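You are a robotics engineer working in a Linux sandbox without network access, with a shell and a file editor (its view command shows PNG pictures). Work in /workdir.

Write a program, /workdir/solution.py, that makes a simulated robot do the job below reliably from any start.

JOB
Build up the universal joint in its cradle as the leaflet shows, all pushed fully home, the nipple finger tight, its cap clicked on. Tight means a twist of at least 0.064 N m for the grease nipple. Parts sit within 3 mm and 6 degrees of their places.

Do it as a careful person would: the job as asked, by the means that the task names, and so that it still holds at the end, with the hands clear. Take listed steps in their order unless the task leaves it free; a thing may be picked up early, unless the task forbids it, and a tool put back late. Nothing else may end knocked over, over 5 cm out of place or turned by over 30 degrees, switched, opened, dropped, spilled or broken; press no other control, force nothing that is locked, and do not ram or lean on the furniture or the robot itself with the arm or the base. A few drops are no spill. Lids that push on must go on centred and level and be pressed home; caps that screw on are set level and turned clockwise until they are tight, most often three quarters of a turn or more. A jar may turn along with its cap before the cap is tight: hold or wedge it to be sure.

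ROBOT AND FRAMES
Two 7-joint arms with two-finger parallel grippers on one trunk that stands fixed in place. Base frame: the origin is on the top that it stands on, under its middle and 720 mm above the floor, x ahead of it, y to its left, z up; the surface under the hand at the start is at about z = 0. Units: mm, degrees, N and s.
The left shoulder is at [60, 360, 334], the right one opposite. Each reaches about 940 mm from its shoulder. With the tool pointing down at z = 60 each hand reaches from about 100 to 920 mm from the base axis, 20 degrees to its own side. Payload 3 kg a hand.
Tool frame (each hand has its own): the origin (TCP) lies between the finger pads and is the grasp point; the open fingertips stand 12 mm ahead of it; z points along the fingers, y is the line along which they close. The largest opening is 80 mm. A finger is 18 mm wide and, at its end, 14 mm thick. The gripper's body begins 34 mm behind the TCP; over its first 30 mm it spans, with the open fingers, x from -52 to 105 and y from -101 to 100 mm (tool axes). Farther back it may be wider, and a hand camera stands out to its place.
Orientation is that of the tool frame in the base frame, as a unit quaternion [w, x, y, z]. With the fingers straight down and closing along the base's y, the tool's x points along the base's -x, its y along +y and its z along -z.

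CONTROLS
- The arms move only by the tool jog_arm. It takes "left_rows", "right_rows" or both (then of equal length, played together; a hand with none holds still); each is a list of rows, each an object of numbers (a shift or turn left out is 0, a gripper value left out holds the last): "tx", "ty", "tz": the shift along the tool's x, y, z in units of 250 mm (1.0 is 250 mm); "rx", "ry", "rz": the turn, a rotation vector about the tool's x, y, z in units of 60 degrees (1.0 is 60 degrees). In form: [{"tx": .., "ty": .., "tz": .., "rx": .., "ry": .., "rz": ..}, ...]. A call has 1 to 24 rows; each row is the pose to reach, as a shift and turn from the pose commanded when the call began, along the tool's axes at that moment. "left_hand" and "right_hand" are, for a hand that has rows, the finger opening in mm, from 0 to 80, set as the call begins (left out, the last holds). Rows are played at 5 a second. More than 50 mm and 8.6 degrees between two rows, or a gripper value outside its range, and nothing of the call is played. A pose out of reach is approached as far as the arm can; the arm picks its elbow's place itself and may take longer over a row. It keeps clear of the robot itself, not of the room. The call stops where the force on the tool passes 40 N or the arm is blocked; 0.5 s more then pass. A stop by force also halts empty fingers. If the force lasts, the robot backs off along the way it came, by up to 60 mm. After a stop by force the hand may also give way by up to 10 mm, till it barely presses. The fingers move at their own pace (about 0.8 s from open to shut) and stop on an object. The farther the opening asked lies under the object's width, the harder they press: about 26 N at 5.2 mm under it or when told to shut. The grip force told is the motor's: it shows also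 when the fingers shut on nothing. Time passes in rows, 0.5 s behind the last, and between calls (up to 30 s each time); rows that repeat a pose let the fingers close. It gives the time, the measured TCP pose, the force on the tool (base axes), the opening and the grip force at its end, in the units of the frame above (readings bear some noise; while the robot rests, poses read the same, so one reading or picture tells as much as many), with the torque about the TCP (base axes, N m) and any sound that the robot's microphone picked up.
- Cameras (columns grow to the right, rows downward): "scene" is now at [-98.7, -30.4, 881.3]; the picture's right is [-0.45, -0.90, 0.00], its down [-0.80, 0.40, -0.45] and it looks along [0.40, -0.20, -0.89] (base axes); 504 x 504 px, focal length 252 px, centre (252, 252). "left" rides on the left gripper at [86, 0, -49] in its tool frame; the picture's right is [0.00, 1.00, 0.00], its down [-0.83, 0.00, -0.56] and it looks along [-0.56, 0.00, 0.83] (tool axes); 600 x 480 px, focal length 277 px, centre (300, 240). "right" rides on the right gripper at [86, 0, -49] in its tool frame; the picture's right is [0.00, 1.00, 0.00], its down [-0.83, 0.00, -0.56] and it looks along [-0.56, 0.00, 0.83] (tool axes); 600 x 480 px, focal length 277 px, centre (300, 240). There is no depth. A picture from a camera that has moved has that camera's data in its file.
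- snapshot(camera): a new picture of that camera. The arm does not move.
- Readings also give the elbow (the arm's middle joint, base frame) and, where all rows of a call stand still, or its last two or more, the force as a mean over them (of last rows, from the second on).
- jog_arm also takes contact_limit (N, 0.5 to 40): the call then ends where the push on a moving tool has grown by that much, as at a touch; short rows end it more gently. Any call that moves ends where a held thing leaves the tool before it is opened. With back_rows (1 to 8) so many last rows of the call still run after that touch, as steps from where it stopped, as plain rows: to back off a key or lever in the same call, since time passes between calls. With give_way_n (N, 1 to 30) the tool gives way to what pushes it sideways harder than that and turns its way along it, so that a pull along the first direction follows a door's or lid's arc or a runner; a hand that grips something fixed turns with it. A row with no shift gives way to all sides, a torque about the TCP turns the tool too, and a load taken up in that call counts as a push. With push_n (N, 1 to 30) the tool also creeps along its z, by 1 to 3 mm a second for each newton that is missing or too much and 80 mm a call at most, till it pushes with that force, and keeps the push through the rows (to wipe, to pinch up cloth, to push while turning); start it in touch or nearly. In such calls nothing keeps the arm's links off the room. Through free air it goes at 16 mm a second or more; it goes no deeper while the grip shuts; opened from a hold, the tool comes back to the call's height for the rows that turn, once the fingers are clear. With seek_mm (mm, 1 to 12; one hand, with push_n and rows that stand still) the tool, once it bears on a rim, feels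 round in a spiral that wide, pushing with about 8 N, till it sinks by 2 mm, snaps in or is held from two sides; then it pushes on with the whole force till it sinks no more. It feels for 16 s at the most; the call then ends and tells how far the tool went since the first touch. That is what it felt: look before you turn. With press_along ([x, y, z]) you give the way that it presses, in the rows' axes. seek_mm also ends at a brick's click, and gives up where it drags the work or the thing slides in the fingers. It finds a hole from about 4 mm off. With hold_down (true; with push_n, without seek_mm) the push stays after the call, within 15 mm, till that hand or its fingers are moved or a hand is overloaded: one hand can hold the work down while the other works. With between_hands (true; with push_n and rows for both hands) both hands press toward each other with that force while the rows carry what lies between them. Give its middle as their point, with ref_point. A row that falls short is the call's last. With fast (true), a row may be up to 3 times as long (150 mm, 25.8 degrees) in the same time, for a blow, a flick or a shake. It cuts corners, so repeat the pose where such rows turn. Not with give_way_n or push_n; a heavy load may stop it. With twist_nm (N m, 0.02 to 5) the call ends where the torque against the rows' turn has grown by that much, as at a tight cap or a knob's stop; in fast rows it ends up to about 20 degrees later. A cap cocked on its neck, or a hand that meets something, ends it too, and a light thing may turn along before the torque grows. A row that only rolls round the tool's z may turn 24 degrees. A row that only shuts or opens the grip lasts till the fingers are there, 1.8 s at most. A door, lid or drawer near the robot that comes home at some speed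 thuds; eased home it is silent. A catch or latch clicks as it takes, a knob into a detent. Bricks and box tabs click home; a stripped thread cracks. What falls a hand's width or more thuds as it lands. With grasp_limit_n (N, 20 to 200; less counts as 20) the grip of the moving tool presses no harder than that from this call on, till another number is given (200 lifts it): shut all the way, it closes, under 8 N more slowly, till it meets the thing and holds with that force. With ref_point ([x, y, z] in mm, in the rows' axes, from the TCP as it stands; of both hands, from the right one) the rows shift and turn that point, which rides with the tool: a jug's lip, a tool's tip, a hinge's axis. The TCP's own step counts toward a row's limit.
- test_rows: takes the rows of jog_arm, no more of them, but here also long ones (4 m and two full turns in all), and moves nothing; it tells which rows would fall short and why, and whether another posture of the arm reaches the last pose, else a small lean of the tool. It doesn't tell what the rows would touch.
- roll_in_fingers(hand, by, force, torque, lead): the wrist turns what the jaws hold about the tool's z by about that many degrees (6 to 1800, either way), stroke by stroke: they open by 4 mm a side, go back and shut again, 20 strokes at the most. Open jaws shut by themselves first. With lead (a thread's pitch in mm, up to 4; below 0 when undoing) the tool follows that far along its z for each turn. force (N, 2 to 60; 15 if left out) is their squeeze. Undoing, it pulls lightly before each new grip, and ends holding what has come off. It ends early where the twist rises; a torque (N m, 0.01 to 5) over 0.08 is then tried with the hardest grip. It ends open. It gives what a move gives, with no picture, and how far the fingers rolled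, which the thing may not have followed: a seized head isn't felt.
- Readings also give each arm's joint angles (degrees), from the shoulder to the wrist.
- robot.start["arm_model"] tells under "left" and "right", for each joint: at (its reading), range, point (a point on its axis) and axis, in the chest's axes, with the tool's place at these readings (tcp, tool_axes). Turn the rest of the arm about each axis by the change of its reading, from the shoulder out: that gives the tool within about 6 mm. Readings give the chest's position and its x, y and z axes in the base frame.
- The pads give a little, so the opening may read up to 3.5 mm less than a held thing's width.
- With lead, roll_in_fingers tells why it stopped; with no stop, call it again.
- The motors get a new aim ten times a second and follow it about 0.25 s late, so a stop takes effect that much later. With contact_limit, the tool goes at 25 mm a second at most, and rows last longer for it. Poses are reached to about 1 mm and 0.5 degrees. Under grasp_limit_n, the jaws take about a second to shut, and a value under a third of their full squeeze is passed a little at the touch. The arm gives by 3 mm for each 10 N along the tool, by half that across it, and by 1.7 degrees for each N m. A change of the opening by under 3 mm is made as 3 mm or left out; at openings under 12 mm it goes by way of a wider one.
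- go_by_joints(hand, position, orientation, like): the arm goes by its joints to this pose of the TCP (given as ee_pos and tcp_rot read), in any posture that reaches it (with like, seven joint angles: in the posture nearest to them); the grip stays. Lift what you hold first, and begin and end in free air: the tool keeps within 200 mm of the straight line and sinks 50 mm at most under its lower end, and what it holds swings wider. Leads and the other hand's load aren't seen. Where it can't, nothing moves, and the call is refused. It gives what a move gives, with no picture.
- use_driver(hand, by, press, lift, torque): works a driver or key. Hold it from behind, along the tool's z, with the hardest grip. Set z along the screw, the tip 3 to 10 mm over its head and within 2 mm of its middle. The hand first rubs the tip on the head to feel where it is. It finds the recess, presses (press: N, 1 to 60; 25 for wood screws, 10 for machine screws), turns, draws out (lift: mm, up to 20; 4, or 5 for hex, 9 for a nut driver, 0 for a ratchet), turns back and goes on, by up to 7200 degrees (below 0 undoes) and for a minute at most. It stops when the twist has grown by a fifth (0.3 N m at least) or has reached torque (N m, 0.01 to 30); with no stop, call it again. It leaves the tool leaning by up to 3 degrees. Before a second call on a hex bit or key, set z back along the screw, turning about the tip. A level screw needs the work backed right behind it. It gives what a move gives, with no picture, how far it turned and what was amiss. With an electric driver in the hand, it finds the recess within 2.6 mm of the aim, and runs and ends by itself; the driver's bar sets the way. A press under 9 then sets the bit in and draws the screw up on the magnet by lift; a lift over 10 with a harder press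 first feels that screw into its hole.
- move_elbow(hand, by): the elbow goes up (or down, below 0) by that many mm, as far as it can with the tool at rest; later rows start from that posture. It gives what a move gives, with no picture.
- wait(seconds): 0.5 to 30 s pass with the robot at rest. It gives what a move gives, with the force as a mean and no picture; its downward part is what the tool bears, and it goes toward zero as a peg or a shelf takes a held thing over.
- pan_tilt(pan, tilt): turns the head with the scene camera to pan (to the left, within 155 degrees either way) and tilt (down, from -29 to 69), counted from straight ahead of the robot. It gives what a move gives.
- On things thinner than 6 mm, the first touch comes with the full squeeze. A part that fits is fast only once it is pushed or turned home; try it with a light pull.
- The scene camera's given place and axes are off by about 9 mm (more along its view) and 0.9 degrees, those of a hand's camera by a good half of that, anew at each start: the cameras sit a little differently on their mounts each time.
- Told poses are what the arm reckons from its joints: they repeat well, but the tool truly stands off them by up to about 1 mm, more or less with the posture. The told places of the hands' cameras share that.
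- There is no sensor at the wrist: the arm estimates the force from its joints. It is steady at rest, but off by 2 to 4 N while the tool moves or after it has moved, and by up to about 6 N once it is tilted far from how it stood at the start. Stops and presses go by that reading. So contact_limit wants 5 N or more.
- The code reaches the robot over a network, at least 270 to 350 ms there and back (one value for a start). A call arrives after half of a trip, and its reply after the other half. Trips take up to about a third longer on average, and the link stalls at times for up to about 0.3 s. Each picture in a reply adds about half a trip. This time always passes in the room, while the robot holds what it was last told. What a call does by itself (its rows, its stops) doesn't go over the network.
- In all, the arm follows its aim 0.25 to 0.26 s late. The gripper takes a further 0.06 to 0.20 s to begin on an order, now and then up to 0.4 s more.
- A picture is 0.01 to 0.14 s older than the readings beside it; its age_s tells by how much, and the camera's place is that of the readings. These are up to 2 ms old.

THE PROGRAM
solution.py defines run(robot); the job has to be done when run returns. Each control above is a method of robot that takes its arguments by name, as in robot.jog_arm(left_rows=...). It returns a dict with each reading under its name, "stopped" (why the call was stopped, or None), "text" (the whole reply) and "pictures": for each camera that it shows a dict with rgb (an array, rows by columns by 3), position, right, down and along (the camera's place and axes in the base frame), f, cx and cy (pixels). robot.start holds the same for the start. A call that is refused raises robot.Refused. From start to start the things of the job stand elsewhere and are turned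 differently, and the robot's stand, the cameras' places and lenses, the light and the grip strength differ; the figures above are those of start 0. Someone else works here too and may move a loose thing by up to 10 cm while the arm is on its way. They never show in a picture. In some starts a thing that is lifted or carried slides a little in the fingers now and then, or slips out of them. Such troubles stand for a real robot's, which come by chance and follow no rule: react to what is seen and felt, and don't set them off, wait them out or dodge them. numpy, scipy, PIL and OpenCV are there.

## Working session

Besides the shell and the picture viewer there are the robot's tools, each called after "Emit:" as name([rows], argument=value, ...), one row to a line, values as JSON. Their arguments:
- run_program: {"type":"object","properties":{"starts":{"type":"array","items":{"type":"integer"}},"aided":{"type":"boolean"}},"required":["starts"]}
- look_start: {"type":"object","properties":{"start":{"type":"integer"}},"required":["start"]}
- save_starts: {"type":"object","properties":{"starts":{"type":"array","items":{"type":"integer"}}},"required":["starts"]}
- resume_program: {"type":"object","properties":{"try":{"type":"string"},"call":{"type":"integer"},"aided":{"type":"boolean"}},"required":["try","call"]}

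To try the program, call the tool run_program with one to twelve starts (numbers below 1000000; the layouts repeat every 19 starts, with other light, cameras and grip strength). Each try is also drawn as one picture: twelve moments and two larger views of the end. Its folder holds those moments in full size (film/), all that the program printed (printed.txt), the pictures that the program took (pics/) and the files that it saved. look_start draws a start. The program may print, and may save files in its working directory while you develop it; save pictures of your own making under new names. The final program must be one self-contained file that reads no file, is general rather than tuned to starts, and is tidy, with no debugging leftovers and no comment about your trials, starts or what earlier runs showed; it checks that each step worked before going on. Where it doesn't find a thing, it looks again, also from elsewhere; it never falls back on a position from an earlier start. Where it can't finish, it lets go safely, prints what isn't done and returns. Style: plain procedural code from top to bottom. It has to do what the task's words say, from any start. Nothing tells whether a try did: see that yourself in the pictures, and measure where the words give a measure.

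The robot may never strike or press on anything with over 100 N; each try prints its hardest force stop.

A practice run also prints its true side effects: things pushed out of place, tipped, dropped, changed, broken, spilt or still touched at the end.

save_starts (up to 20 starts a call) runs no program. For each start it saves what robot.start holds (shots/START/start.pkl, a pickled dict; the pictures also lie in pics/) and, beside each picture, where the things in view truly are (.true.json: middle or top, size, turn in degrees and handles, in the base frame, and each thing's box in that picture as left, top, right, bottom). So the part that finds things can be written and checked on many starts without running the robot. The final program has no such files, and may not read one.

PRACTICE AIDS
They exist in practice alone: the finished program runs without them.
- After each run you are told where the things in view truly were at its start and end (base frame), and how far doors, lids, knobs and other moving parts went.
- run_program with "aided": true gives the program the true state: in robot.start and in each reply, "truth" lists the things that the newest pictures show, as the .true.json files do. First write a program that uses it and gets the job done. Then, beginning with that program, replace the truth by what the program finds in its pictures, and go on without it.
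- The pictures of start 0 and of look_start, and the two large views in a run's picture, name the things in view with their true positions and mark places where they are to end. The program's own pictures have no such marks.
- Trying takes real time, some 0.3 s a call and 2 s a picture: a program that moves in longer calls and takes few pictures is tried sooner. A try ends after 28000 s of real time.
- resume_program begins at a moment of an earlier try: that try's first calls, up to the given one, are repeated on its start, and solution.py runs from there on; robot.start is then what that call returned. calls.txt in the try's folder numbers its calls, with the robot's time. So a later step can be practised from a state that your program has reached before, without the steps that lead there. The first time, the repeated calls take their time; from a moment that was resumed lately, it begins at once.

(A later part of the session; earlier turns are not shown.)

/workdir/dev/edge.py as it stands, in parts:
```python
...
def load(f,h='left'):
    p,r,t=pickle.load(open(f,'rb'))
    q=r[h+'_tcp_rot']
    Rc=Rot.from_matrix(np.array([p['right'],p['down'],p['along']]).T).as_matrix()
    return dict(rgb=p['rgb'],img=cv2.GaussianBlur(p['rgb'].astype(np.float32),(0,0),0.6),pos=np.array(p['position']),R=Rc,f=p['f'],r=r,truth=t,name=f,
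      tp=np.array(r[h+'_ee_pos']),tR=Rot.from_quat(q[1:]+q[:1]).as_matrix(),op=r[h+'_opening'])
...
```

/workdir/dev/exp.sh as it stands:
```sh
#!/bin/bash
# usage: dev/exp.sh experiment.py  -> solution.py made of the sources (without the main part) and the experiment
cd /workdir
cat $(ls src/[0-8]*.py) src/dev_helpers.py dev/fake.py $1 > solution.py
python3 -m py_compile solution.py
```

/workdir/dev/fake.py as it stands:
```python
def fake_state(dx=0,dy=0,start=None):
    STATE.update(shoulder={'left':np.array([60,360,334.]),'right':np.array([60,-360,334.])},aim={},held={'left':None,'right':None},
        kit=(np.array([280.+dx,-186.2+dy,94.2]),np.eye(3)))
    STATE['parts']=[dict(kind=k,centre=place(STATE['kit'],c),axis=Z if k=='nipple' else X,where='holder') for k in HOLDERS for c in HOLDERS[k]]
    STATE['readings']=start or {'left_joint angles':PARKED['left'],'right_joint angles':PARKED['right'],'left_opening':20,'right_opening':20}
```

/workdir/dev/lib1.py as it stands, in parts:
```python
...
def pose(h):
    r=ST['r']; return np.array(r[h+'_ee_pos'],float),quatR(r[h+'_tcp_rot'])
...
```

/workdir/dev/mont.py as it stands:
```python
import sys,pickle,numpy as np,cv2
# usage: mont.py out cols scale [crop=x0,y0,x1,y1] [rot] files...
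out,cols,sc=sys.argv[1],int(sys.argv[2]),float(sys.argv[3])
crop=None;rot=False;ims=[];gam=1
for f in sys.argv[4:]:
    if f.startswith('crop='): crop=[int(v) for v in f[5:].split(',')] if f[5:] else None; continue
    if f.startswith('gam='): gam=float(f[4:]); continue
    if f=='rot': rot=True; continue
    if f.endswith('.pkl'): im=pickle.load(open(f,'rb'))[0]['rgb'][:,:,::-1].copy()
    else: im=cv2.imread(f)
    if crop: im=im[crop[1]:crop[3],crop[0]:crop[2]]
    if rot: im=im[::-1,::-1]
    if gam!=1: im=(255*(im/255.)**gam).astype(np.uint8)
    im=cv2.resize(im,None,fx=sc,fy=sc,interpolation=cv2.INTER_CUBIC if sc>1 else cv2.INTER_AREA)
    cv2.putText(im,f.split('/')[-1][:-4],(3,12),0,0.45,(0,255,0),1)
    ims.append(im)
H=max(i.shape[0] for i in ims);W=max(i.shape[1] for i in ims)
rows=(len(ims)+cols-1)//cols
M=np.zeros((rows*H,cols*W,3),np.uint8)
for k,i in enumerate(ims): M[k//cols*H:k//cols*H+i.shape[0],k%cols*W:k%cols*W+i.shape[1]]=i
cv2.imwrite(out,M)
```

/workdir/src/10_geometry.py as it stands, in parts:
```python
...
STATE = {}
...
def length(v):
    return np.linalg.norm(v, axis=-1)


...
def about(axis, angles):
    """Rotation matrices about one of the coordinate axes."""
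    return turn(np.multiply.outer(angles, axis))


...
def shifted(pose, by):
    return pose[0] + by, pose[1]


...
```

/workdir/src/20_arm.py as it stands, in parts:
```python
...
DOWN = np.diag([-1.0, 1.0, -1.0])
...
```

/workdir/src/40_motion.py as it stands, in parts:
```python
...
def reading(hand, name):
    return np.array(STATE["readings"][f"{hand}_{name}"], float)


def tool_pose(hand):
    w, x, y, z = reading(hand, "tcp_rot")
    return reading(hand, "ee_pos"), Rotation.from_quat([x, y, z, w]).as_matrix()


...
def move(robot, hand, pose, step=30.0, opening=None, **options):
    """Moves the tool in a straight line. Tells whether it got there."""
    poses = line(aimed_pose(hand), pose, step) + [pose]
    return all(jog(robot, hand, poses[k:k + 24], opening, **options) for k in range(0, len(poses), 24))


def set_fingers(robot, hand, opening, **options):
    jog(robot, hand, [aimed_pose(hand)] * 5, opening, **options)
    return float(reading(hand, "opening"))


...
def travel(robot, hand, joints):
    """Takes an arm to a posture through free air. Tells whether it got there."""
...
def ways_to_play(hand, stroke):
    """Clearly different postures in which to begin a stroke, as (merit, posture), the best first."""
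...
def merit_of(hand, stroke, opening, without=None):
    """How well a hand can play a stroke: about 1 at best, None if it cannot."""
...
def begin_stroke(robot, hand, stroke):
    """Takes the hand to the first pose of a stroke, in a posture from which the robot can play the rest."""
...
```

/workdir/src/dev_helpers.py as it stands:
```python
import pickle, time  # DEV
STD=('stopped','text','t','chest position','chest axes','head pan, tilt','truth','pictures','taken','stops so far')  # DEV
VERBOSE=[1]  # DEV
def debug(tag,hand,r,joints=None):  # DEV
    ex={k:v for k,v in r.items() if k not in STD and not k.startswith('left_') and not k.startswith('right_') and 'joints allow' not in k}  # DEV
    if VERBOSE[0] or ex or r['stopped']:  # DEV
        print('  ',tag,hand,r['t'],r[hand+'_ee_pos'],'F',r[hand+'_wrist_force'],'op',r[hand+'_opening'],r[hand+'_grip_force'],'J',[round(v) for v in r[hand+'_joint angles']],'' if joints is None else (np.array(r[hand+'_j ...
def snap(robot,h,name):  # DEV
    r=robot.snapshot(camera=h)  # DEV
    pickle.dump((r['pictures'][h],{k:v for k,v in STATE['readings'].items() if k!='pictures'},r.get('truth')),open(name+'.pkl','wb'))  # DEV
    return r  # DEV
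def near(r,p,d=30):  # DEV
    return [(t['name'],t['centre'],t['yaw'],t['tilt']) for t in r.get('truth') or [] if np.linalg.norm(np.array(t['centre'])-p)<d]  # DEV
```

View /workdir/m1.png

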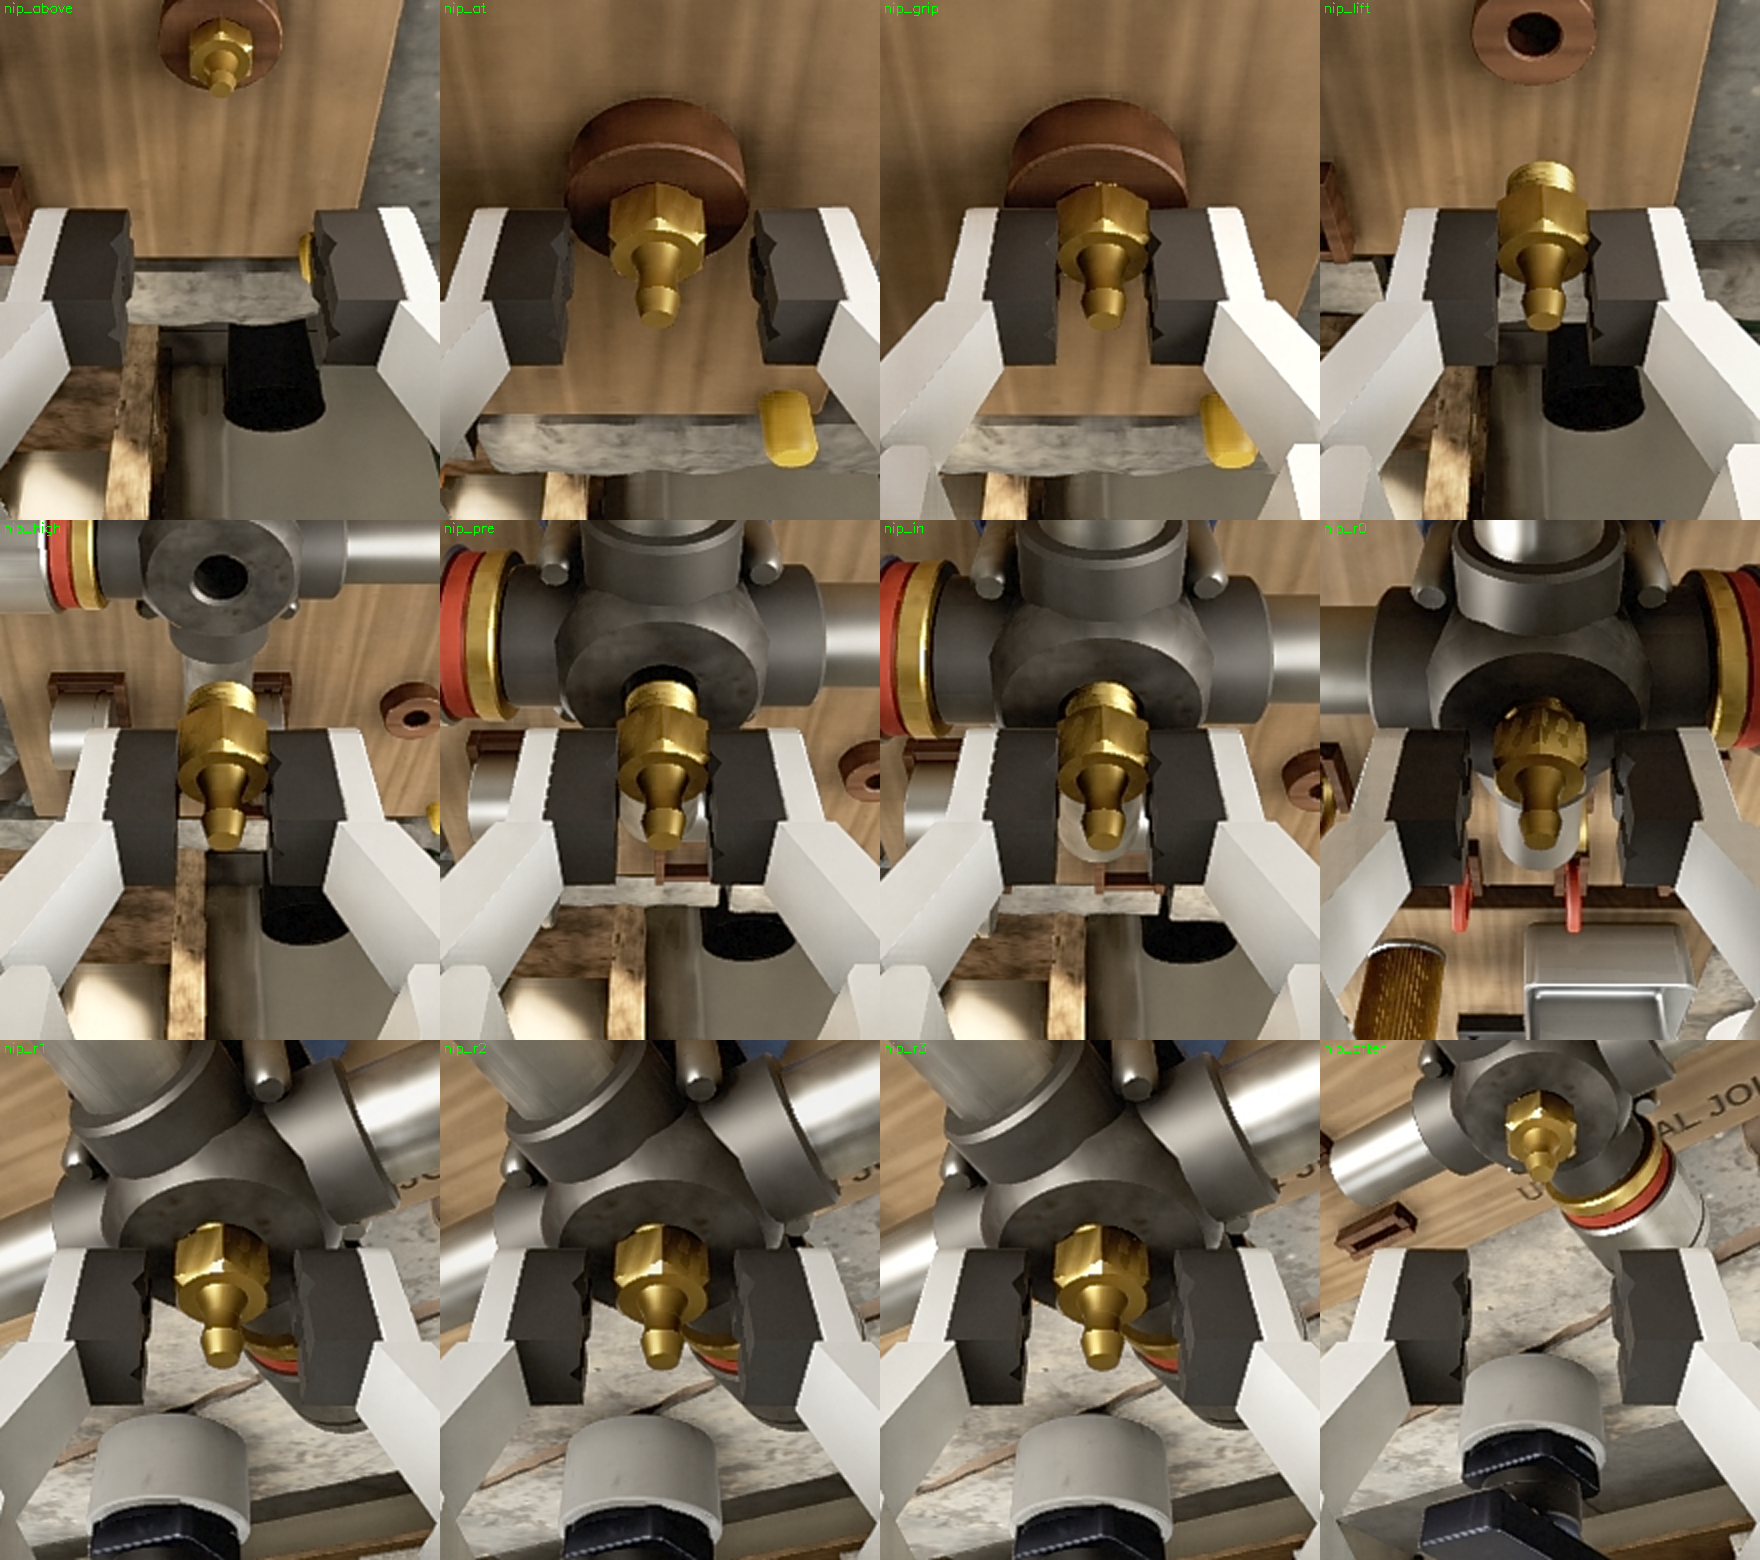

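```bash
cd /workdir; python3 - <<'E'
import pickle,numpy as np
from scipy.spatial.transform import Rotation as Rot
for n in 'above at grip lift high pre in'.split():
    p,r,t=pickle.load(open(f'runs/012_start0/nip_{n}.pkl','rb')); q=r['left_tcp_rot']
    R=Rot.from_quat(q[1:]+q[:1]).as_matrix(); R0=Rot.from_euler('z',-90,degrees=True).as_matrix()@np.diag([-1,1,-1])
    print(n,r['left_ee_pos'],q,Rot.from_matrix(R@R0.T).as_rotvec(degrees=True).round(2),np.round(p['position'],2),np.round(p['along'],4), [ (x['name'],x['centre']) for x in t if 'nip' in x['name'] or 'cross' in x['name']] if t else t)
E
cat runs/012_start0/calls.txt | sed -n '126,170p' | tr '\n' ';'
```

```text
above [385.0, -335.7, 96.6] [-0.001, 0.707, 0.707, 0.0] [ 0.08  0.08 -0.  ] [ 384.5 -249.7  146.2] [-0.0017 -0.5625 -0.8268] []
at [386.5, -337.6, 42.3] [0.0, 0.707, 0.707, -0.001] [-0.08  0.08 -0.  ] [ 385.6 -251.4   91.8] [-0.0012 -0.5628 -0.8267] []
grip [386.4, -337.8, 42.1] [0.0, 0.707, 0.707, -0.001] [-0.08  0.08 -0.  ] [ 385.5 -251.5   91.5] [-0.0014 -0.5629 -0.8266] []
lift [386.7, -337.7, 96.9] [0.0, 0.707, 0.707, -0.001] [-0.08  0.08 -0.  ] [ 386.1 -251.4  146.5] [-0.0015 -0.5625 -0.8268] []
high [279.9, -185.6, 172.7] [0.0, 0.706, 0.708, 0.0] [0.   0.   0.16] [279.6 -99.9 222.6] [-1.000e-04 -5.611e-01 -8.277e-01] []
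pre [280.7, -186.5, 135.8] [0.0, 0.706, 0.708, 0.0] [0.   0.   0.16] [ 280.1 -100.5  185.6] [-0.     -0.5613 -0.8276] []
in [280.9, -187.1, 131.0] [-0.001, 0.706, 0.708, 0.0] [0.08 0.08 0.16] [ 280.2 -101.   180.5] [-5.000e-04 -5.606e-01 -8.282e-01] []
126 198.8 s go_by_joints;127 200.8 s go_by_joints;128 202.7 s go_by_joints;129 204.6 s go_by_joints;130 206.5 s go_by_joints;131 209.2 s go_by_joints;132 211.3 s go_by_joints;133 213.1 s go_by_joints;134 213.4 s test_rows;135 216.2 s jog_arm;136 216.5 s snapshot;137 220.0 s jog_arm;138 220.3 s snapshot;139 222.9 s jog_arm;140 223.2 s snapshot;141 225.2 s jog_arm;142 225.6 s snapshot;143 227.8 s go_by_joints;144 229.7 s go_by_joints;145 230.0 s test_rows;146 230.3 s snapshot;147 232.2 s jog_arm;148 232.5 s snapshot;149 234.1 s jog_arm;150 235.3 s jog_arm;151 236.6 s jog_arm;152 237.8 s jog_arm;153 239.1 s jog_arm;154 240.3 s jog_arm;155 240.6 s snapshot;156 280.6 s roll_in_fingers;157 280.9 s snapshot;158 325.5 s roll_in_fingers;159 325.8 s snapshot;160 337.5 s roll_in_fingers;161 337.9 s snapshot;162 349.1 s roll_in_fingers;163 349.4 s snapshot;164 351.0 s jog_arm;165 351.4 s snapshot;
```

```bash
cd /workdir; cat > dev/e1.py <<'E'
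def settle(robot,hand,pose):
    for _ in range(4):
        if length(tool_pose(hand)[0]-pose[0])<.4: return
        STATE['aim'][hand]=tool_pose(hand); move(robot,hand,pose)
def run(robot):
    fake_state(start=robot.start); C=STATE['kit'][0]+[.2,0.2,0]; VERBOSE[0]=0
    STATE['parts']=[p for p in STATE['parts'] if length(p['centre']-[300,-415,34])>5]
    STATE['parts'][-1]['centre']=C+Z*23
    h='right'; c=np.array([422,-434,22.])
    R=about(Y,25)@DOWN; off=-R[:,2]*8.5; P=(c+off,R)
    st=[shifted(P,Z*55),P]; print(merit_of(h,st,30))
    assert begin_stroke(robot,h,st); VERBOSE[0]=1
    set_fingers(robot,h,30); snap(robot,h,'cap_above')
    assert move(robot,h,P,step=15,contact_limit=8); settle(robot,h,P); snap(robot,h,'cap_at')
    set_fingers(robot,h,0); r=snap(robot,h,'cap_grip'); print(near(r,P[0],19)); STATE['held'][h]={'a':1}
    move(robot,h,st[0],step=15); snap(robot,h,'cap_lift')
    T=about(Z,40); at=lambda z:(C+Z*(36+7+z)+T@off,T@R)
    st=[at(40),at(-12)]; print(merit_of(h,st,14,STATE['parts'][-1])); VERBOSE[0]=0
    assert begin_stroke(robot,h,st); VERBOSE[0]=1
    snap(robot,h,'cap_high'); move(robot,h,at(3),step=15); settle(robot,h,at(3)); snap(robot,h,'cap_pre')
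    for z in range(1,-22,-1):
        move(robot,h,at(z),step=1.5)
        if reading(h,'wrist_force')[2]>22: break
    snap(robot,h,'cap_in')
    set_fingers(robot,h,30)
    move(robot,h,shifted(tool_pose(h),Z*40)); snap(robot,h,'cap_after')
E
dev/exp.sh dev/e1.py
```

```text
(no output)
```

Emit:
resume_program(try="012_start0", call=164, aided=true)

```text
start 0: the program ran to its end; ended at 414 s after 47 calls; force stops 0; side effects: none; picture: runs/013_start0/film.png
truly, at the start (base frame, mm): dust ring middle [205.0, -37.0, 33.0], turned -90.0 degrees; rubber seal middle [205.0, 43.0, 33.0], turned -90.0 degrees; needle cup middle [215.0, -335.0, 34.0], turned -90.0 degrees; dust ring middle [263.0, -37.0, 33.0], turned -90.0 degrees; rubber seal middle [263.0, 43.0, 33.0], turned -90.0 degrees; dust ring middle [321.0, -37.0, 33.0], turned -90.0 degrees; rubber seal middle [321.0, 43.0, 33.0], turned -90.0 degrees; needle cup middle [300.0, -335.0, 34.0], turned -90.0 degrees; dust ring middle [379.0, -37.0, 33.0], turned -90.0 degrees; rubber seal middle [379.0, 43.0, 33.0], turned -90.0 degrees; needle cup middle [300.0, -415.0, 34.0], turned -90.0 degrees; grease nipple middle [385.0, -336.0, 33.0], turned -90.0 degrees; dust cap middle [422.0, -434.0, 22.0], turned 57.0 degrees; leaflet middle [773.0, 29.0, 133.0], turned -94.0 degrees; pebble middle [605.0, 34.0, 4.0], turned -71.0 degrees; pebble middle [600.0, -27.0, 5.0], turned 53.0 degrees
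truly, at the end (base frame, mm): dust ring middle [247.0, -185.0, 94.0], turned -91.0 degrees; rubber seal middle [241.0, -185.0, 94.0], turned -91.0 degrees; needle cup middle [215.0, -335.0, 34.0], turned -90.0 degrees; dust ring middle [263.0, -38.0, 33.0], turned -90.0 degrees; rubber seal middle [263.0, 41.0, 33.0], turned -90.0 degrees; needle cup middle [215.0, -415.0, 34.0], turned -90.0 degrees; dust ring middle [321.0, -38.0, 33.0], turned -90.0 degrees; rubber seal middle [321.0, 42.0, 33.0], turned -90.0 degrees; needle cup middle [300.0, -335.0, 34.0], turned -90.0 degrees; dust ring middle [379.0, -38.0, 33.0], turned -90.0 degrees; rubber seal middle [379.0, 42.0, 33.0], turned -90.0 degrees; needle cup middle [225.0, -185.0, 94.0], turned 89.0 degrees; grease nipple middle [280.0, -186.0, 117.0], turned 89.0 degrees; dust cap middle [280.0, -186.0, 127.0], turned 106.0 degrees; lorry joint cross middle [280.0, -186.0, 94.0], turned -91.0 degrees; joint board middle [300.0, -186.0, 50.0], turned -90.0 degrees
.4, 146.1] F [-0.2, -1.7, 0.2] op 12.9 25.8 J [112, -42, -81, 156, -42, 71, 33]   
   jog right 386.9 [283.1, -183.3, 145.0] F [0.0, -1.6, 0.3] op 12.9 26.4 J [113, -42, -81, 156, -42, 70, 33]   
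   jog right 388.1 [282.9, -183.4, 144.1] F [-0.1, -1.6, -0.2] op 12.9 25.9 J [113, -42, -82, 156, -42, 70, 33]   
   jog right 389.4 [282.9, -183.4, 143.1] F [-0.2, -1.5, -0.3] op 12.9 25.6 J [113, -42, -82, 156, -42, 70, 33]   
   jog right 390.6 [283.0, -183.4, 142.1] F [-0.3, -1.7, -0.3] op 12.9 26.1 J [113, -42, -82, 156, -42, 70, 33]   
   jog right 391.8 [282.9, -183.4, 141.0] F [-0.5, -1.6, -0.7] op 12.9 26.2 J [113, -42, -82, 156, -42, 70, 33]   
   jog right 393.1 [283.2, -183.4, 139.9] F [-0.5, -1.7, -0.2] op 12.9 25.9 J [114, -42, -82, 156, -42, 69, 33]   
   jog right 394.3 [282.8, -183.4, 138.9] F [-0.4, -1.7, 0.1] op 12.9 26.0 J [114, -42, -83, 156, -42, 69, 33]   
   jog right 395.5 [282.9, -183.5, 137.7] F [0.0, -2.0, 0.0] op 12.9 26.3 J [114, -41, -83, 156, -42, 69, 33]   
   jog right 396.8 [282.8, -183.4, 136.8] F [-0.1, -1.5, 0.3] op 12.9 26.1 J [114, -41, -83, 156, -42, 69, 33]   
   jog right 398.0 [283.0, -183.6, 136.2] F [-0.2, -1.6, 1.9] op 12.9 25.8 J [114, -41, -84, 156, -42, 69, 33]   
   jog right 399.2 [283.0, -183.5, 136.1] F [-0.5, -2.0, 3.9] op 12.9 25.3 J [114, -41, -84, 156, -42, 69, 33]   
   jog right 400.5 [283.2, -183.5, 136.0] F [-1.1, -2.6, 7.7] op 12.9 26.2 J [114, -41, -84, 156, -42, 69, 33]   
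   jog right 401.7 [283.0, -183.8, 135.1] F [-1.5, -1.4, 8.2] op 12.9 26.5 J [114, -41, -84, 156, -43, 68, 33]  {'heard': 'snap'} 
   jog right 403.0 [283.1, -183.6, 135.0] F [-2.5, -3.7, 12.1] op 12.9 26.3 J [114, -41, -84, 156, -42, 68, 33]   
   jog right 404.2 [283.2, -183.6, 134.8] F [-2.4, -4.4, 15.4] op 12.9 26.3 J [114, -41, -84, 156, -42, 68, 33]   
   jog right 405.4 [283.1, -183.5, 134.1] F [0.4, -3.7, 15.0] op 12.9 25.8 J [115, -41, -84, 156, -43, 68, 33]   
   jog right 406.7 [283.2, -183.5, 133.8] F [0.1, -4.4, 17.9] op 12.9 25.9 J [115, -41, -84, 156, -43, 68, 33]   
   jog right 407.9 [283.4, -183.0, 133.2] F [-0.3, -5.2, 21.0] op 12.9 26.2 J [115, -41, -84, 156, -43, 68, 33]   
   jog right 409.1 [283.5, -183.0, 133.1] F [-0.4, -5.7, 22.2] op 12.9 26.4 J [115, -41, -84, 156, -43, 68, 33]   
   jog right 412.1 [283.5, -183.0, 133.0] F [-0.5, -0.9, 0.1] op 29.7 0.0 J [115, -41, -84, 156, -43, 68, 33]   
   jog right 413.5 [282.2, -184.3, 167.1] F [-0.8, -0.2, -0.6] op 29.7 0.2 J [109, -44, -76, 156, -40, 74, 32]
```

```bash
cd /workdir; head -16 runs/013_start0/printed.txt | cut -c1-200; python3 dev/mont.py m1.png 4 2 gam=0.7 crop=195,220,415,480 runs/013_start0/cap_{above,at,grip,lift,high,pre,in,after}.pkl
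```

```text
0.8787125368029512
   jog right 363.2 [425.7, -433.9, 84.9] F [0.2, -0.4, 0.2] op 30.4 0.1 J [-5, 12, -5, 144, -4, 49, -7]   
   jog right 366.9 [425.4, -434.0, 29.9] F [0.1, 0.9, 3.0] op 30.4 0.1 J [-5, 21, -5, 142, -4, 42, -6]   
   jog right 369.6 [425.7, -433.8, 29.9] F [0.4, 1.2, 4.4] op 12.9 26.2 J [-5, 21, -4, 142, -4, 42, -6]   
[]
   jog right 372.0 [425.1, -434.2, 83.6] F [-0.7, -0.6, -0.8] op 12.9 25.7 J [-5, 12, -5, 144, -4, 49, -6]   
0.7327950700189679
   jog right 381.2 [282.9, -184.4, 148.1] F [-0.2, -2.0, 0.9] op 12.9 26.3 J [112, -42, -80, 156, -42, 71, 33]   
   jog right 382.5 [283.4, -183.6, 147.8] F [-0.4, -2.1, 0.3] op 12.9 26.2 J [112, -42, -80, 156, -42, 71, 33]   
   jog right 383.7 [283.0, -183.4, 147.8] F [-0.3, -1.9, 0.1] op 12.9 25.8 J [112, -42, -81, 156, -42, 71, 33]   
   jog right 385.7 [283.0, -183.4, 146.1] F [-0.2, -1.7, 0.2] op 12.9 25.8 J [112, -42, -81, 156, -42, 71, 33]   
   jog right 386.9 [283.1, -183.3, 145.0] F [0.0, -1.6, 0.3] op 12.9 26.4 J [113, -42, -81, 156, -42, 70, 33]   
   jog right 388.1 [282.9, -183.4, 144.1] F [-0.1, -1.6, -0.2] op 12.9 25.9 J [113, -42, -82, 156, -42, 70, 33]   
   jog right 389.4 [282.9, -183.4, 143.1] F [-0.2, -1.5, -0.3] op 12.9 25.6 J [113, -42, -82, 156, -42, 70, 33]   
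   jog right 390.6 [283.0, -183.4, 142.1] F [-0.3, -1.7, -0.3] op 12.9 26.1 J [113, -42, -82, 156, -42, 70, 33]   
   jog right 391.8 [282.9, -183.4, 141.0] F [-0.5, -1.6, -0.7] op 12.9 26.2 J [113, -42, -82, 156, -42, 70, 33]   
```

View /workdir/m1.png

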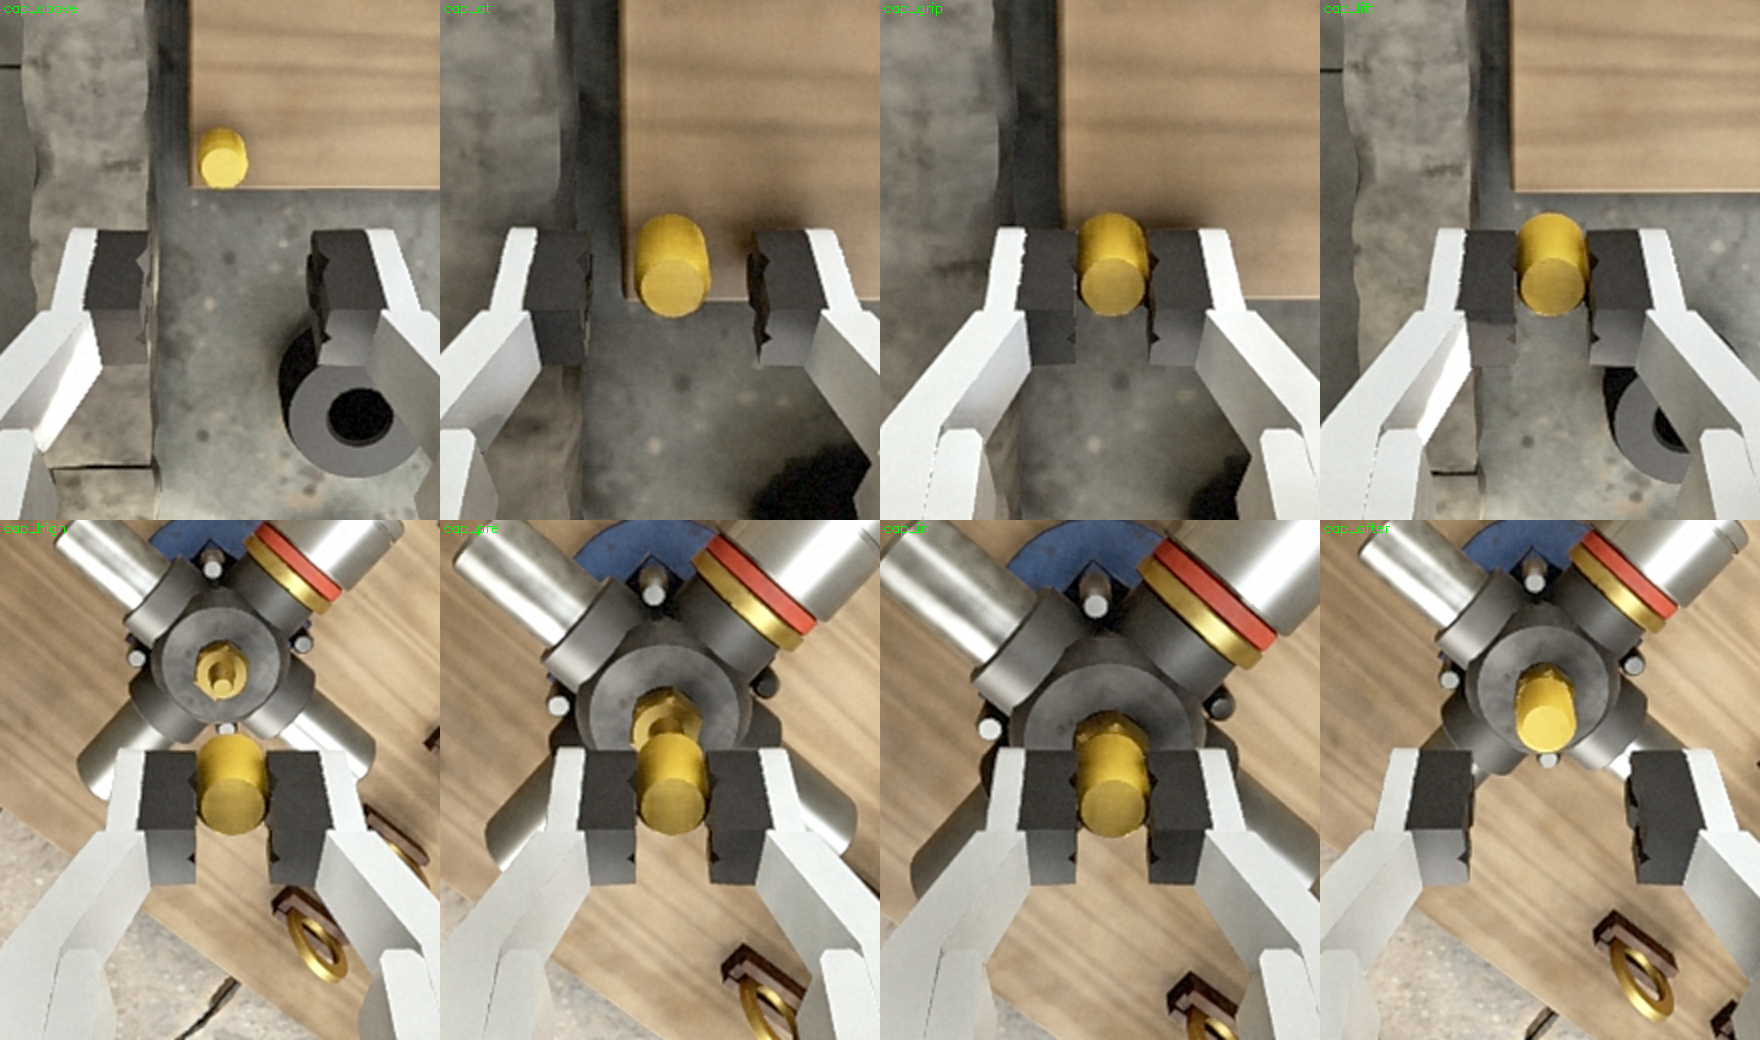

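```bash
cd /workdir; sed -n '112,126p' runs/011_start0/calls.txt | tr '\n' ';'; cat > dev/e1.py <<'E'
def run(robot):
    fake_state(start=robot.start); C=STATE['kit'][0]+[.2,0.2,0]; VERBOSE[0]=1
    h='right'; P=tool_pose(h)
    for dx in (-0.5,-1,-2,-3,-5,-8): move(robot,h,shifted(P,X*dx),step=1.5)
    r=snap(robot,h,'pulled')
    g='left'; Q=(np.array([410,3,35.]),about(Z,-90)@DOWN)
    q=ways_to_play(g,[shifted(Q,Z*80),Q])[0][1]
    assert travel(robot,g,q)
    set_fingers(robot,g,0); move(robot,g,Q,step=10)
    r=robot.jog_arm(left_rows=[{'tx':0.}]*15,push_n=25,hold_down=True); STATE['readings']=r; debug('hold',g,r)
    for dx in range(-4,16):
        move(robot,h,shifted(P,X*dx),step=1.5); print('      left',reading(g,'wrist_force'),reading(g,'ee_pos'))
        if reading(h,'wrist_force')[0]<-33: break
    P=tool_pose(h)
    for dx in (0,-1,-2,-3,-5,-8): move(robot,h,shifted(P,X*dx),step=1.5)
    r=snap(robot,h,'pulled2')
E
dev/exp.sh dev/e1.py
```

```text
112 176.7 s jog_arm;113 178.1 s jog_arm;114 178.4 s snapshot;115 179.8 s jog_arm;116 181.1 s jog_arm;117 181.4 s snapshot;118 182.8 s jog_arm;119 184.1 s jog_arm;120 184.4 s snapshot;121 185.8 s jog_arm;122 187.0 s jog_arm;123 187.4 s snapshot;124 190.0 s jog_arm;125 191.4 s jog_arm;126 191.7 s snapshot;
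```

Emit:
resume_program(try="011_start0", call=122, aided=true)

```text
start 0: the program ran to its end; ended at 244 s after 40 calls; force stops 0; side effects: cardan board is still touched; uj cup3 is still touched; picture: runs/014_start0/film.png
truly, at the start (base frame, mm): dust ring middle [205.0, -37.0, 33.0], turned -90.0 degrees; rubber seal middle [205.0, 43.0, 33.0], turned -90.0 degrees; needle cup middle [215.0, -335.0, 34.0], turned -90.0 degrees; dust ring middle [263.0, -37.0, 33.0], turned -90.0 degrees; rubber seal middle [263.0, 43.0, 33.0], turned -90.0 degrees; dust ring middle [321.0, -37.0, 33.0], turned -90.0 degrees; rubber seal middle [321.0, 43.0, 33.0], turned -90.0 degrees; needle cup middle [300.0, -335.0, 34.0], turned -90.0 degrees; dust ring middle [379.0, -37.0, 33.0], turned -90.0 degrees; rubber seal middle [379.0, 43.0, 33.0], turned -90.0 degrees; needle cup middle [300.0, -415.0, 34.0], turned -90.0 degrees; grease nipple middle [385.0, -336.0, 33.0], turned -90.0 degrees; dust cap middle [422.0, -434.0, 22.0], turned 57.0 degrees; leaflet middle [773.0, 29.0, 133.0], turned -94.0 degrees; pebble middle [605.0, 34.0, 4.0], turned -71.0 degrees; pebble middle [600.0, -27.0, 5.0], turned 53.0 degrees
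truly, at the end (base frame, mm): dust ring middle [248.0, -187.0, 94.0], turned -90.0 degrees; rubber seal middle [242.0, -186.0, 94.0], turned -90.0 degrees; needle cup middle [216.0, -335.0, 34.0], turned -90.0 degrees; dust ring middle [264.0, -38.0, 33.0], turned -90.0 degrees; rubber seal middle [264.0, 41.0, 33.0], turned -90.0 degrees; needle cup middle [216.0, -415.0, 34.0], turned -90.0 degrees; dust ring middle [322.0, -38.0, 33.0], turned -90.0 degrees; rubber seal middle [322.0, 42.0, 33.0], turned -90.0 degrees; needle cup middle [301.0, -335.0, 34.0], turned -90.0 degrees; dust ring middle [380.0, -38.0, 33.0], turned -90.0 degrees; rubber seal middle [380.0, 42.0, 33.0], turned -90.0 degrees; needle cup middle [222.0, -186.0, 94.0], turned 90.0 degrees; grease nipple middle [386.0, -337.0, 33.0], turned -90.0 degrees; dust cap middle [423.0, -435.0, 22.0], turned 57.0 degrees; lorry joint cross middle [281.0, -186.0, 94.0], turned -90.0 degrees; joint board middle [301.0, -187.0, 50.0], turned -90.0 degrees
 27.4]
   jog right 222.5 [229.4, -186.3, 98.1] F [-14.6, 0.2, -0.4] op 37.4 26.3 J [-76, -15, 111, 156, -142, -24, 0]   
      left [-4.8  4.1 25.2] [410.    2.7  27.4]
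   jog right 223.8 [230.2, -186.3, 98.1] F [-14.5, 1.6, -0.5] op 37.4 26.4 J [-77, -15, 111, 156, -142, -24, -1]   
      left [-4.8  4.2 25.1] [410.1   2.7  27.4]
   jog right 225.0 [230.4, -186.3, 98.0] F [-14.5, 0.4, -0.4] op 37.4 25.9 J [-77, -15, 111, 156, -142, -24, -1]   
      left [-4.8  4.1 25.4] [410.1   2.7  27.4]
   jog right 226.2 [232.5, -186.2, 98.1] F [-13.9, 0.5, 0.3] op 37.4 25.9 J [-78, -15, 111, 156, -142, -24, -1]   
      left [-4.6  4.  25. ] [410.4   2.6  27.6]
   jog right 227.5 [233.9, -186.3, 97.9] F [-13.8, 0.5, 0.4] op 37.4 25.9 J [-78, -15, 112, 156, -142, -24, -2]   
      left [-4.5  4.2 25. ] [410.4   2.6  27.6]
   jog right 228.7 [235.1, -186.2, 97.9] F [-13.4, 0.2, 0.2] op 37.4 26.1 J [-78, -15, 112, 155, -142, -24, -2]   
      left [-4.3  3.8 24.6] [410.5   2.6  27.6]
   jog right 230.0 [236.4, -186.3, 97.8] F [-12.9, -0.1, 0.3] op 37.4 25.6 J [-79, -16, 112, 155, -142, -24, -2]   
      left [-4.1  3.8 24.8] [410.5   2.6  27.6]
   jog right 231.2 [237.7, -186.1, 98.1] F [-12.8, -0.9, 0.1] op 37.4 25.9 J [-79, -16, 112, 155, -142, -24, -2]   
      left [-4.2  3.8 24.7] [410.5   2.6  27.6]
   jog right 232.4 [237.7, -186.0, 98.1] F [-12.7, -0.7, 0.1] op 37.4 26.1 J [-79, -16, 112, 155, -142, -24, -2]   
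      left [-4.   3.9 24.8] [410.6   2.6  27.6]
   jog right 233.7 [239.2, -186.0, 98.1] F [-12.4, -0.6, -2.3] op 37.4 25.8 J [-79, -16, 112, 155, -142, -24, -2]   
      left [-4.   3.7 24.5] [410.6   2.5  27.6]
   jog right 234.9 [240.6, -186.1, 98.1] F [-13.0, -0.5, -0.4] op 37.4 26.0 J [-80, -16, 112, 155, -141, -24, -3]   
      left [-3.8  3.5 24.5] [410.7   2.5  27.6]
   jog right 236.1 [240.6, -186.1, 98.1] F [-12.9, -0.4, -0.5] op 37.4 26.0 J [-80, -16, 112, 155, -141, -24, -3]   
   jog right 237.4 [240.7, -186.2, 98.3] F [-8.8, 1.9, -3.7] op 37.4 25.7 J [-79, -16, 112, 155, -141, -24, -3]   
   jog right 238.6 [240.7, -186.3, 98.2] F [-6.3, 0.3, -1.0] op 37.4 26.4 J [-79, -16, 112, 155, -141, -24, -3]   
   jog right 239.8 [240.7, -186.1, 98.1] F [-3.5, -0.7, -0.9] op 37.4 26.3 J [-79, -16, 112, 155, -141, -24, -3]   
   jog right 241.3 [239.4, -185.7, 98.4] F [0.0, 0.1, -2.0] op 37.4 25.8 J [-78, -16, 111, 155, -142, -24, -2]   
   jog right 242.9 [236.6, -186.2, 98.3] F [0.3, 0.3, -2.1] op 37.4 25.8 J [-77, -15, 111, 156, -142, -24, -2]
```

```bash
cd /workdir; head -40 runs/014_start0/printed.txt | cut -c1-200 | sed 's/ J \[[^]]*\]//'
```

```text
   jog right 188.3 [225.8, -185.8, 97.9] F [-12.8, 0.6, 0.8] op 37.4 25.6   
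   jog right 189.5 [225.8, -185.9, 98.2] F [-8.3, 1.9, -3.4] op 37.4 25.8   
   jog right 190.7 [225.8, -185.9, 98.1] F [-6.5, 0.5, -0.6] op 37.4 25.4   
   jog right 192.0 [225.8, -185.6, 97.9] F [-3.2, -0.5, -1.0] op 37.4 25.7   
   jog right 193.4 [224.3, -185.9, 97.8] F [1.6, 0.4, -1.6] op 37.4 26.1   
   jog right 195.0 [221.8, -186.0, 97.8] F [1.7, 0.7, -2.0] op 37.4 26.1   
   goq left 197.3 [618.9, 302.4, 429.4] F [1.1, 1.3, -1.2] op 25.5 0.1 [-1, 0, 1, 0, 0, 0, 0]  
   goq left 199.0 [668.9, 115.5, 430.9] F [1.0, 0.7, -1.3] op 25.5 0.2 [-8, 0, 8, 0, 0, 0, 0]  
   goq left 201.0 [410.3, 2.9, 114.7] F [1.3, -1.0, 0.3] op 25.5 0.2 [-1, 0, 1, 0, -1, 0, 1]  
   jog left 203.3 [410.2, 2.7, 114.7] F [1.0, -1.3, 0.2] op 0.0 18.4   
   jog left 205.9 [409.6, 2.9, 35.0] F [-0.9, -1.2, 0.2] op 0.0 17.9   
   hold left 209.8 [409.6, 2.9, 27.4] F [-6.2, 5.1, 25.6] op 0.0 17.9   
   jog right 211.4 [225.4, -186.0, 98.1] F [1.0, 0.9, -1.9] op 37.4 26.0   
      left [-6.2  4.8 25.6] [409.6   2.9  27.4]
   jog right 212.6 [225.6, -185.8, 98.0] F [-2.2, -0.1, -1.1] op 37.4 26.1   
      left [-5.8  4.8 25.6] [409.6   2.8  27.4]
   jog right 213.9 [225.7, -185.8, 98.0] F [-5.7, 0.9, -0.5] op 37.4 26.1   
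      left [-5.9  4.5 25.6] [409.7   2.8  27.4]
   jog right 215.1 [225.7, -185.8, 98.0] F [-5.5, 0.7, -0.7] op 37.4 26.3   
      left [-5.8  4.5 25.7] [409.7   2.8  27.4]
   jog right 216.3 [225.8, -185.8, 98.0] F [-9.8, -0.5, 0.1] op 37.4 25.9   
      left [-5.6  4.5 25.3] [409.8   2.8  27.4]
   jog right 217.6 [225.9, -185.9, 98.2] F [-11.6, 1.5, -4.2] op 37.4 26.5   
      left [-5.4  4.5 25.5] [409.8   2.8  27.4]
   jog right 218.8 [226.6, -186.0, 98.1] F [-14.4, 0.2, -0.9] op 37.4 25.7   
      left [-5.3  4.5 25.2] [409.9   2.7  27.4]
   jog right 220.1 [227.0, -186.0, 98.0] F [-14.9, 0.2, -0.6] op 37.4 26.2   
      left [-5.4  4.3 25.4] [409.9   2.7  27.4]
   jog right 221.3 [229.0, -186.2, 98.2] F [-12.6, 1.6, -3.0] op 37.4 25.3   
      left [-5.   4.2 25.1] [410.    2.7  27.4]
   jog right 222.5 [229.4, -186.3, 98.1] F [-14.6, 0.2, -0.4] op 37.4 26.3   
      left [-4.8  4.1 25.2] [410.    2.7  27.4]
   jog right 223.8 [230.2, -186.3, 98.1] F [-14.5, 1.6, -0.5] op 37.4 26.4   
      left [-4.8  4.2 25.1] [410.1   2.7  27.4]
   jog right 225.0 [230.4, -186.3, 98.0] F [-14.5, 0.4, -0.4] op 37.4 25.9   
      left [-4.8  4.1 25.4] [410.1   2.7  27.4]
   jog right 226.2 [232.5, -186.2, 98.1] F [-13.9, 0.5, 0.3] op 37.4 25.9   
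      left [-4.6  4.  25. ] [410.4   2.6  27.6]
   jog right 227.5 [233.9, -186.3, 97.9] F [-13.8, 0.5, 0.4] op 37.4 25.9   
      left [-4.5  4.2 25. ] [410.4   2.6  27.6]
```

```bash
cd /workdir; tail -3 runs/014_start0/calls.txt | tr '\n' ';'; cat > dev/e1.py <<'E'
def run(robot):
    fake_state(start=robot.start); VERBOSE[0]=1
    h='right'; P=tool_pose(h); R=P[1]
    set_fingers(robot,h,50)
    move(robot,h,(np.array([188,-186.2,98.]),R),step=15); set_fingers(robot,h,0); snap(robot,h,'behind')
    for x in list(range(197,206,2))+list(range(206,222)):
        move(robot,h,(np.array([x,-186.2,98.]),R),step=2)
        if reading(h,'wrist_force')[0]<-33: break
    snap(robot,h,'pushed'); print(reading('left','wrist_force'),reading('left','ee_pos'))
    move(robot,h,(np.array([190,-186.2,98.]),R),step=5); set_fingers(robot,h,50)
    move(robot,h,(np.array([224,-186.2,98.]),R),step=15); set_fingers(robot,h,0)
    P=tool_pose(h)
    for dx in (-1,-2,-3,-5): move(robot,h,shifted(P,X*dx),step=1.5)
    r=snap(robot,h,'pulled2')
E
dev/exp.sh dev/e1.py
```

```text
160 241.3 s jog_arm;161 242.9 s jog_arm;162 243.3 s snapshot;
```

Emit:
resume_program(try="014_start0", call=161, aided=true)

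```text
start 0: the program ran to its end; ended at 293 s after 35 calls; force stops 1, the hardest at 40 N; side effects: cardan board is still touched; uj cup3 is still touched; picture: runs/015_start0/film.png
truly, at the start (base frame, mm): dust ring middle [205.0, -37.0, 33.0], turned -90.0 degrees; rubber seal middle [205.0, 43.0, 33.0], turned -90.0 degrees; needle cup middle [215.0, -335.0, 34.0], turned -90.0 degrees; dust ring middle [263.0, -37.0, 33.0], turned -90.0 degrees; rubber seal middle [263.0, 43.0, 33.0], turned -90.0 degrees; dust ring middle [321.0, -37.0, 33.0], turned -90.0 degrees; rubber seal middle [321.0, 43.0, 33.0], turned -90.0 degrees; needle cup middle [300.0, -335.0, 34.0], turned -90.0 degrees; dust ring middle [379.0, -37.0, 33.0], turned -90.0 degrees; rubber seal middle [379.0, 43.0, 33.0], turned -90.0 degrees; needle cup middle [300.0, -415.0, 34.0], turned -90.0 degrees; grease nipple middle [385.0, -336.0, 33.0], turned -90.0 degrees; dust cap middle [422.0, -434.0, 22.0], turned 57.0 degrees; leaflet middle [773.0, 29.0, 133.0], turned -94.0 degrees; pebble middle [605.0, 34.0, 4.0], turned -71.0 degrees; pebble middle [600.0, -27.0, 5.0], turned 53.0 degrees
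truly, at the end (base frame, mm): dust ring middle [260.0, -189.0, 94.0], turned -90.0 degrees; rubber seal middle [254.0, -189.0, 94.0], turned -91.0 degrees; needle cup middle [231.0, -339.0, 34.0], turned -88.0 degrees; dust ring middle [273.0, -41.0, 33.0], turned -89.0 degrees; rubber seal middle [271.0, 38.0, 33.0], turned -89.0 degrees; needle cup middle [233.0, -419.0, 34.0], turned -89.0 degrees; dust ring middle [331.0, -41.0, 33.0], turned -89.0 degrees; rubber seal middle [329.0, 40.0, 33.0], turned -89.0 degrees; needle cup middle [316.0, -337.0, 34.0], turned -88.0 degrees; needle cup middle [232.0, -188.0, 94.0], turned 89.0 degrees; lorry joint cross middle [294.0, -189.0, 94.0], turned -90.0 degrees; joint board middle [314.0, -189.0, 50.0], turned -89.0 degrees; new filter element middle [370.0, 166.0, 50.0], turned -90.0 degrees; pebble middle [600.0, -27.0, 5.0], turned 53.0 degrees; pebble middle [605.0, 34.0, 4.0], turned -71.0 degrees; scrap tin middle [240.0, 166.0, 33.0], turned -90.0 degrees
-22.5, 2.1, 6.0] op 0.0 20.7 J [-65, -13, 104, 159, -144, -22, 5]   
   jog right 265.7 [210.1, -187.8, 97.8] F [-22.0, -2.1, 5.0] op 0.0 20.0 J [-69, -12, 107, 158, -146, -22, 6]   
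   jog right 267.0 [210.1, -187.7, 97.8] F [-25.7, -3.7, 6.2] op 0.0 20.3 J [-69, -13, 107, 158, -146, -22, 6]   
   jog right 268.2 [210.3, -187.7, 97.8] F [-28.6, -2.5, 6.8] op 0.0 20.7 J [-69, -13, 107, 158, -146, -22, 6]   
   jog right 269.4 [210.4, -187.8, 97.9] F [-31.5, -0.9, 7.1] op 0.0 20.5 J [-69, -13, 107, 158, -146, -22, 6]   
   jog right 270.8 [213.1, -188.9, 97.7] F [-0.5, 1.2, -0.4] op 0.0 20.8 J [-70, -13, 107, 158, -146, -22, 5]  {'stopped in row 2 (left hand)': 'the force on the tool passed its limit at 40 N (the readings are from after the stop); the commanded pose is now the measured one'} stopped in row 2 (left hand): the force on the tool passed its limit a
   jog right 272.2 [213.2, -187.3, 97.6] F [-6.4, -3.1, 2.5] op 0.0 20.1 J [-70, -13, 108, 158, -145, -22, 5]   
   jog right 273.4 [213.3, -187.2, 97.7] F [-12.9, -3.0, 2.8] op 0.0 20.2 J [-70, -13, 108, 158, -145, -22, 5]   
   jog right 274.7 [213.4, -187.2, 97.7] F [-12.9, -3.0, 3.1] op 0.0 19.7 J [-70, -13, 108, 158, -145, -22, 5]   
   jog right 275.9 [213.4, -187.3, 97.7] F [-16.1, -1.9, 4.4] op 0.0 20.5 J [-70, -13, 108, 158, -145, -22, 5]   
   jog right 277.2 [214.9, -186.9, 97.8] F [-17.0, -0.9, 2.6] op 0.0 20.2 J [-70, -14, 108, 158, -145, -22, 4]   
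   jog right 278.4 [215.8, -187.2, 97.6] F [-17.1, 0.9, 3.3] op 0.0 20.6 J [-71, -14, 108, 158, -144, -22, 4]   
[ 0.7 -0.7  0.3] [414.4   2.8  27.6]
   jog right 281.4 [190.2, -186.5, 97.7] F [0.9, 1.3, -0.5] op 0.0 20.5 J [-61, -11, 103, 160, -146, -21, 10]   
   jog right 283.6 [189.4, -186.2, 98.0] F [0.4, 1.3, -0.7] op 49.7 0.0 J [-60, -11, 102, 160, -147, -21, 11]   
   jog right 285.2 [223.9, -186.6, 97.9] F [0.0, 0.9, -0.6] op 49.7 0.0 J [-73, -14, 108, 157, -142, -23, 0]   
   jog right 287.3 [223.2, -187.8, 97.8] F [-2.2, -5.2, 0.8] op 37.4 25.5 J [-73, -15, 108, 157, -142, -23, 0]   
   jog right 288.7 [222.4, -188.0, 97.7] F [0.9, -1.5, -0.6] op 37.4 26.2 J [-73, -14, 108, 157, -142, -23, 0]   
   jog right 290.0 [221.1, -188.1, 97.8] F [1.4, -1.3, -0.3] op 37.4 26.0 J [-72, -14, 108, 157, -142, -23, 1]   
   jog right 291.2 [220.2, -188.0, 97.5] F [1.7, -1.6, -0.2] op 37.4 26.0 J [-72, -14, 108, 158, -143, -23, 1]   
   jog right 292.6 [217.5, -188.1, 97.9] F [0.6, -0.6, -0.3] op 37.4 26.1 J [-71, -14, 107, 158, -143, -23, 1]
```

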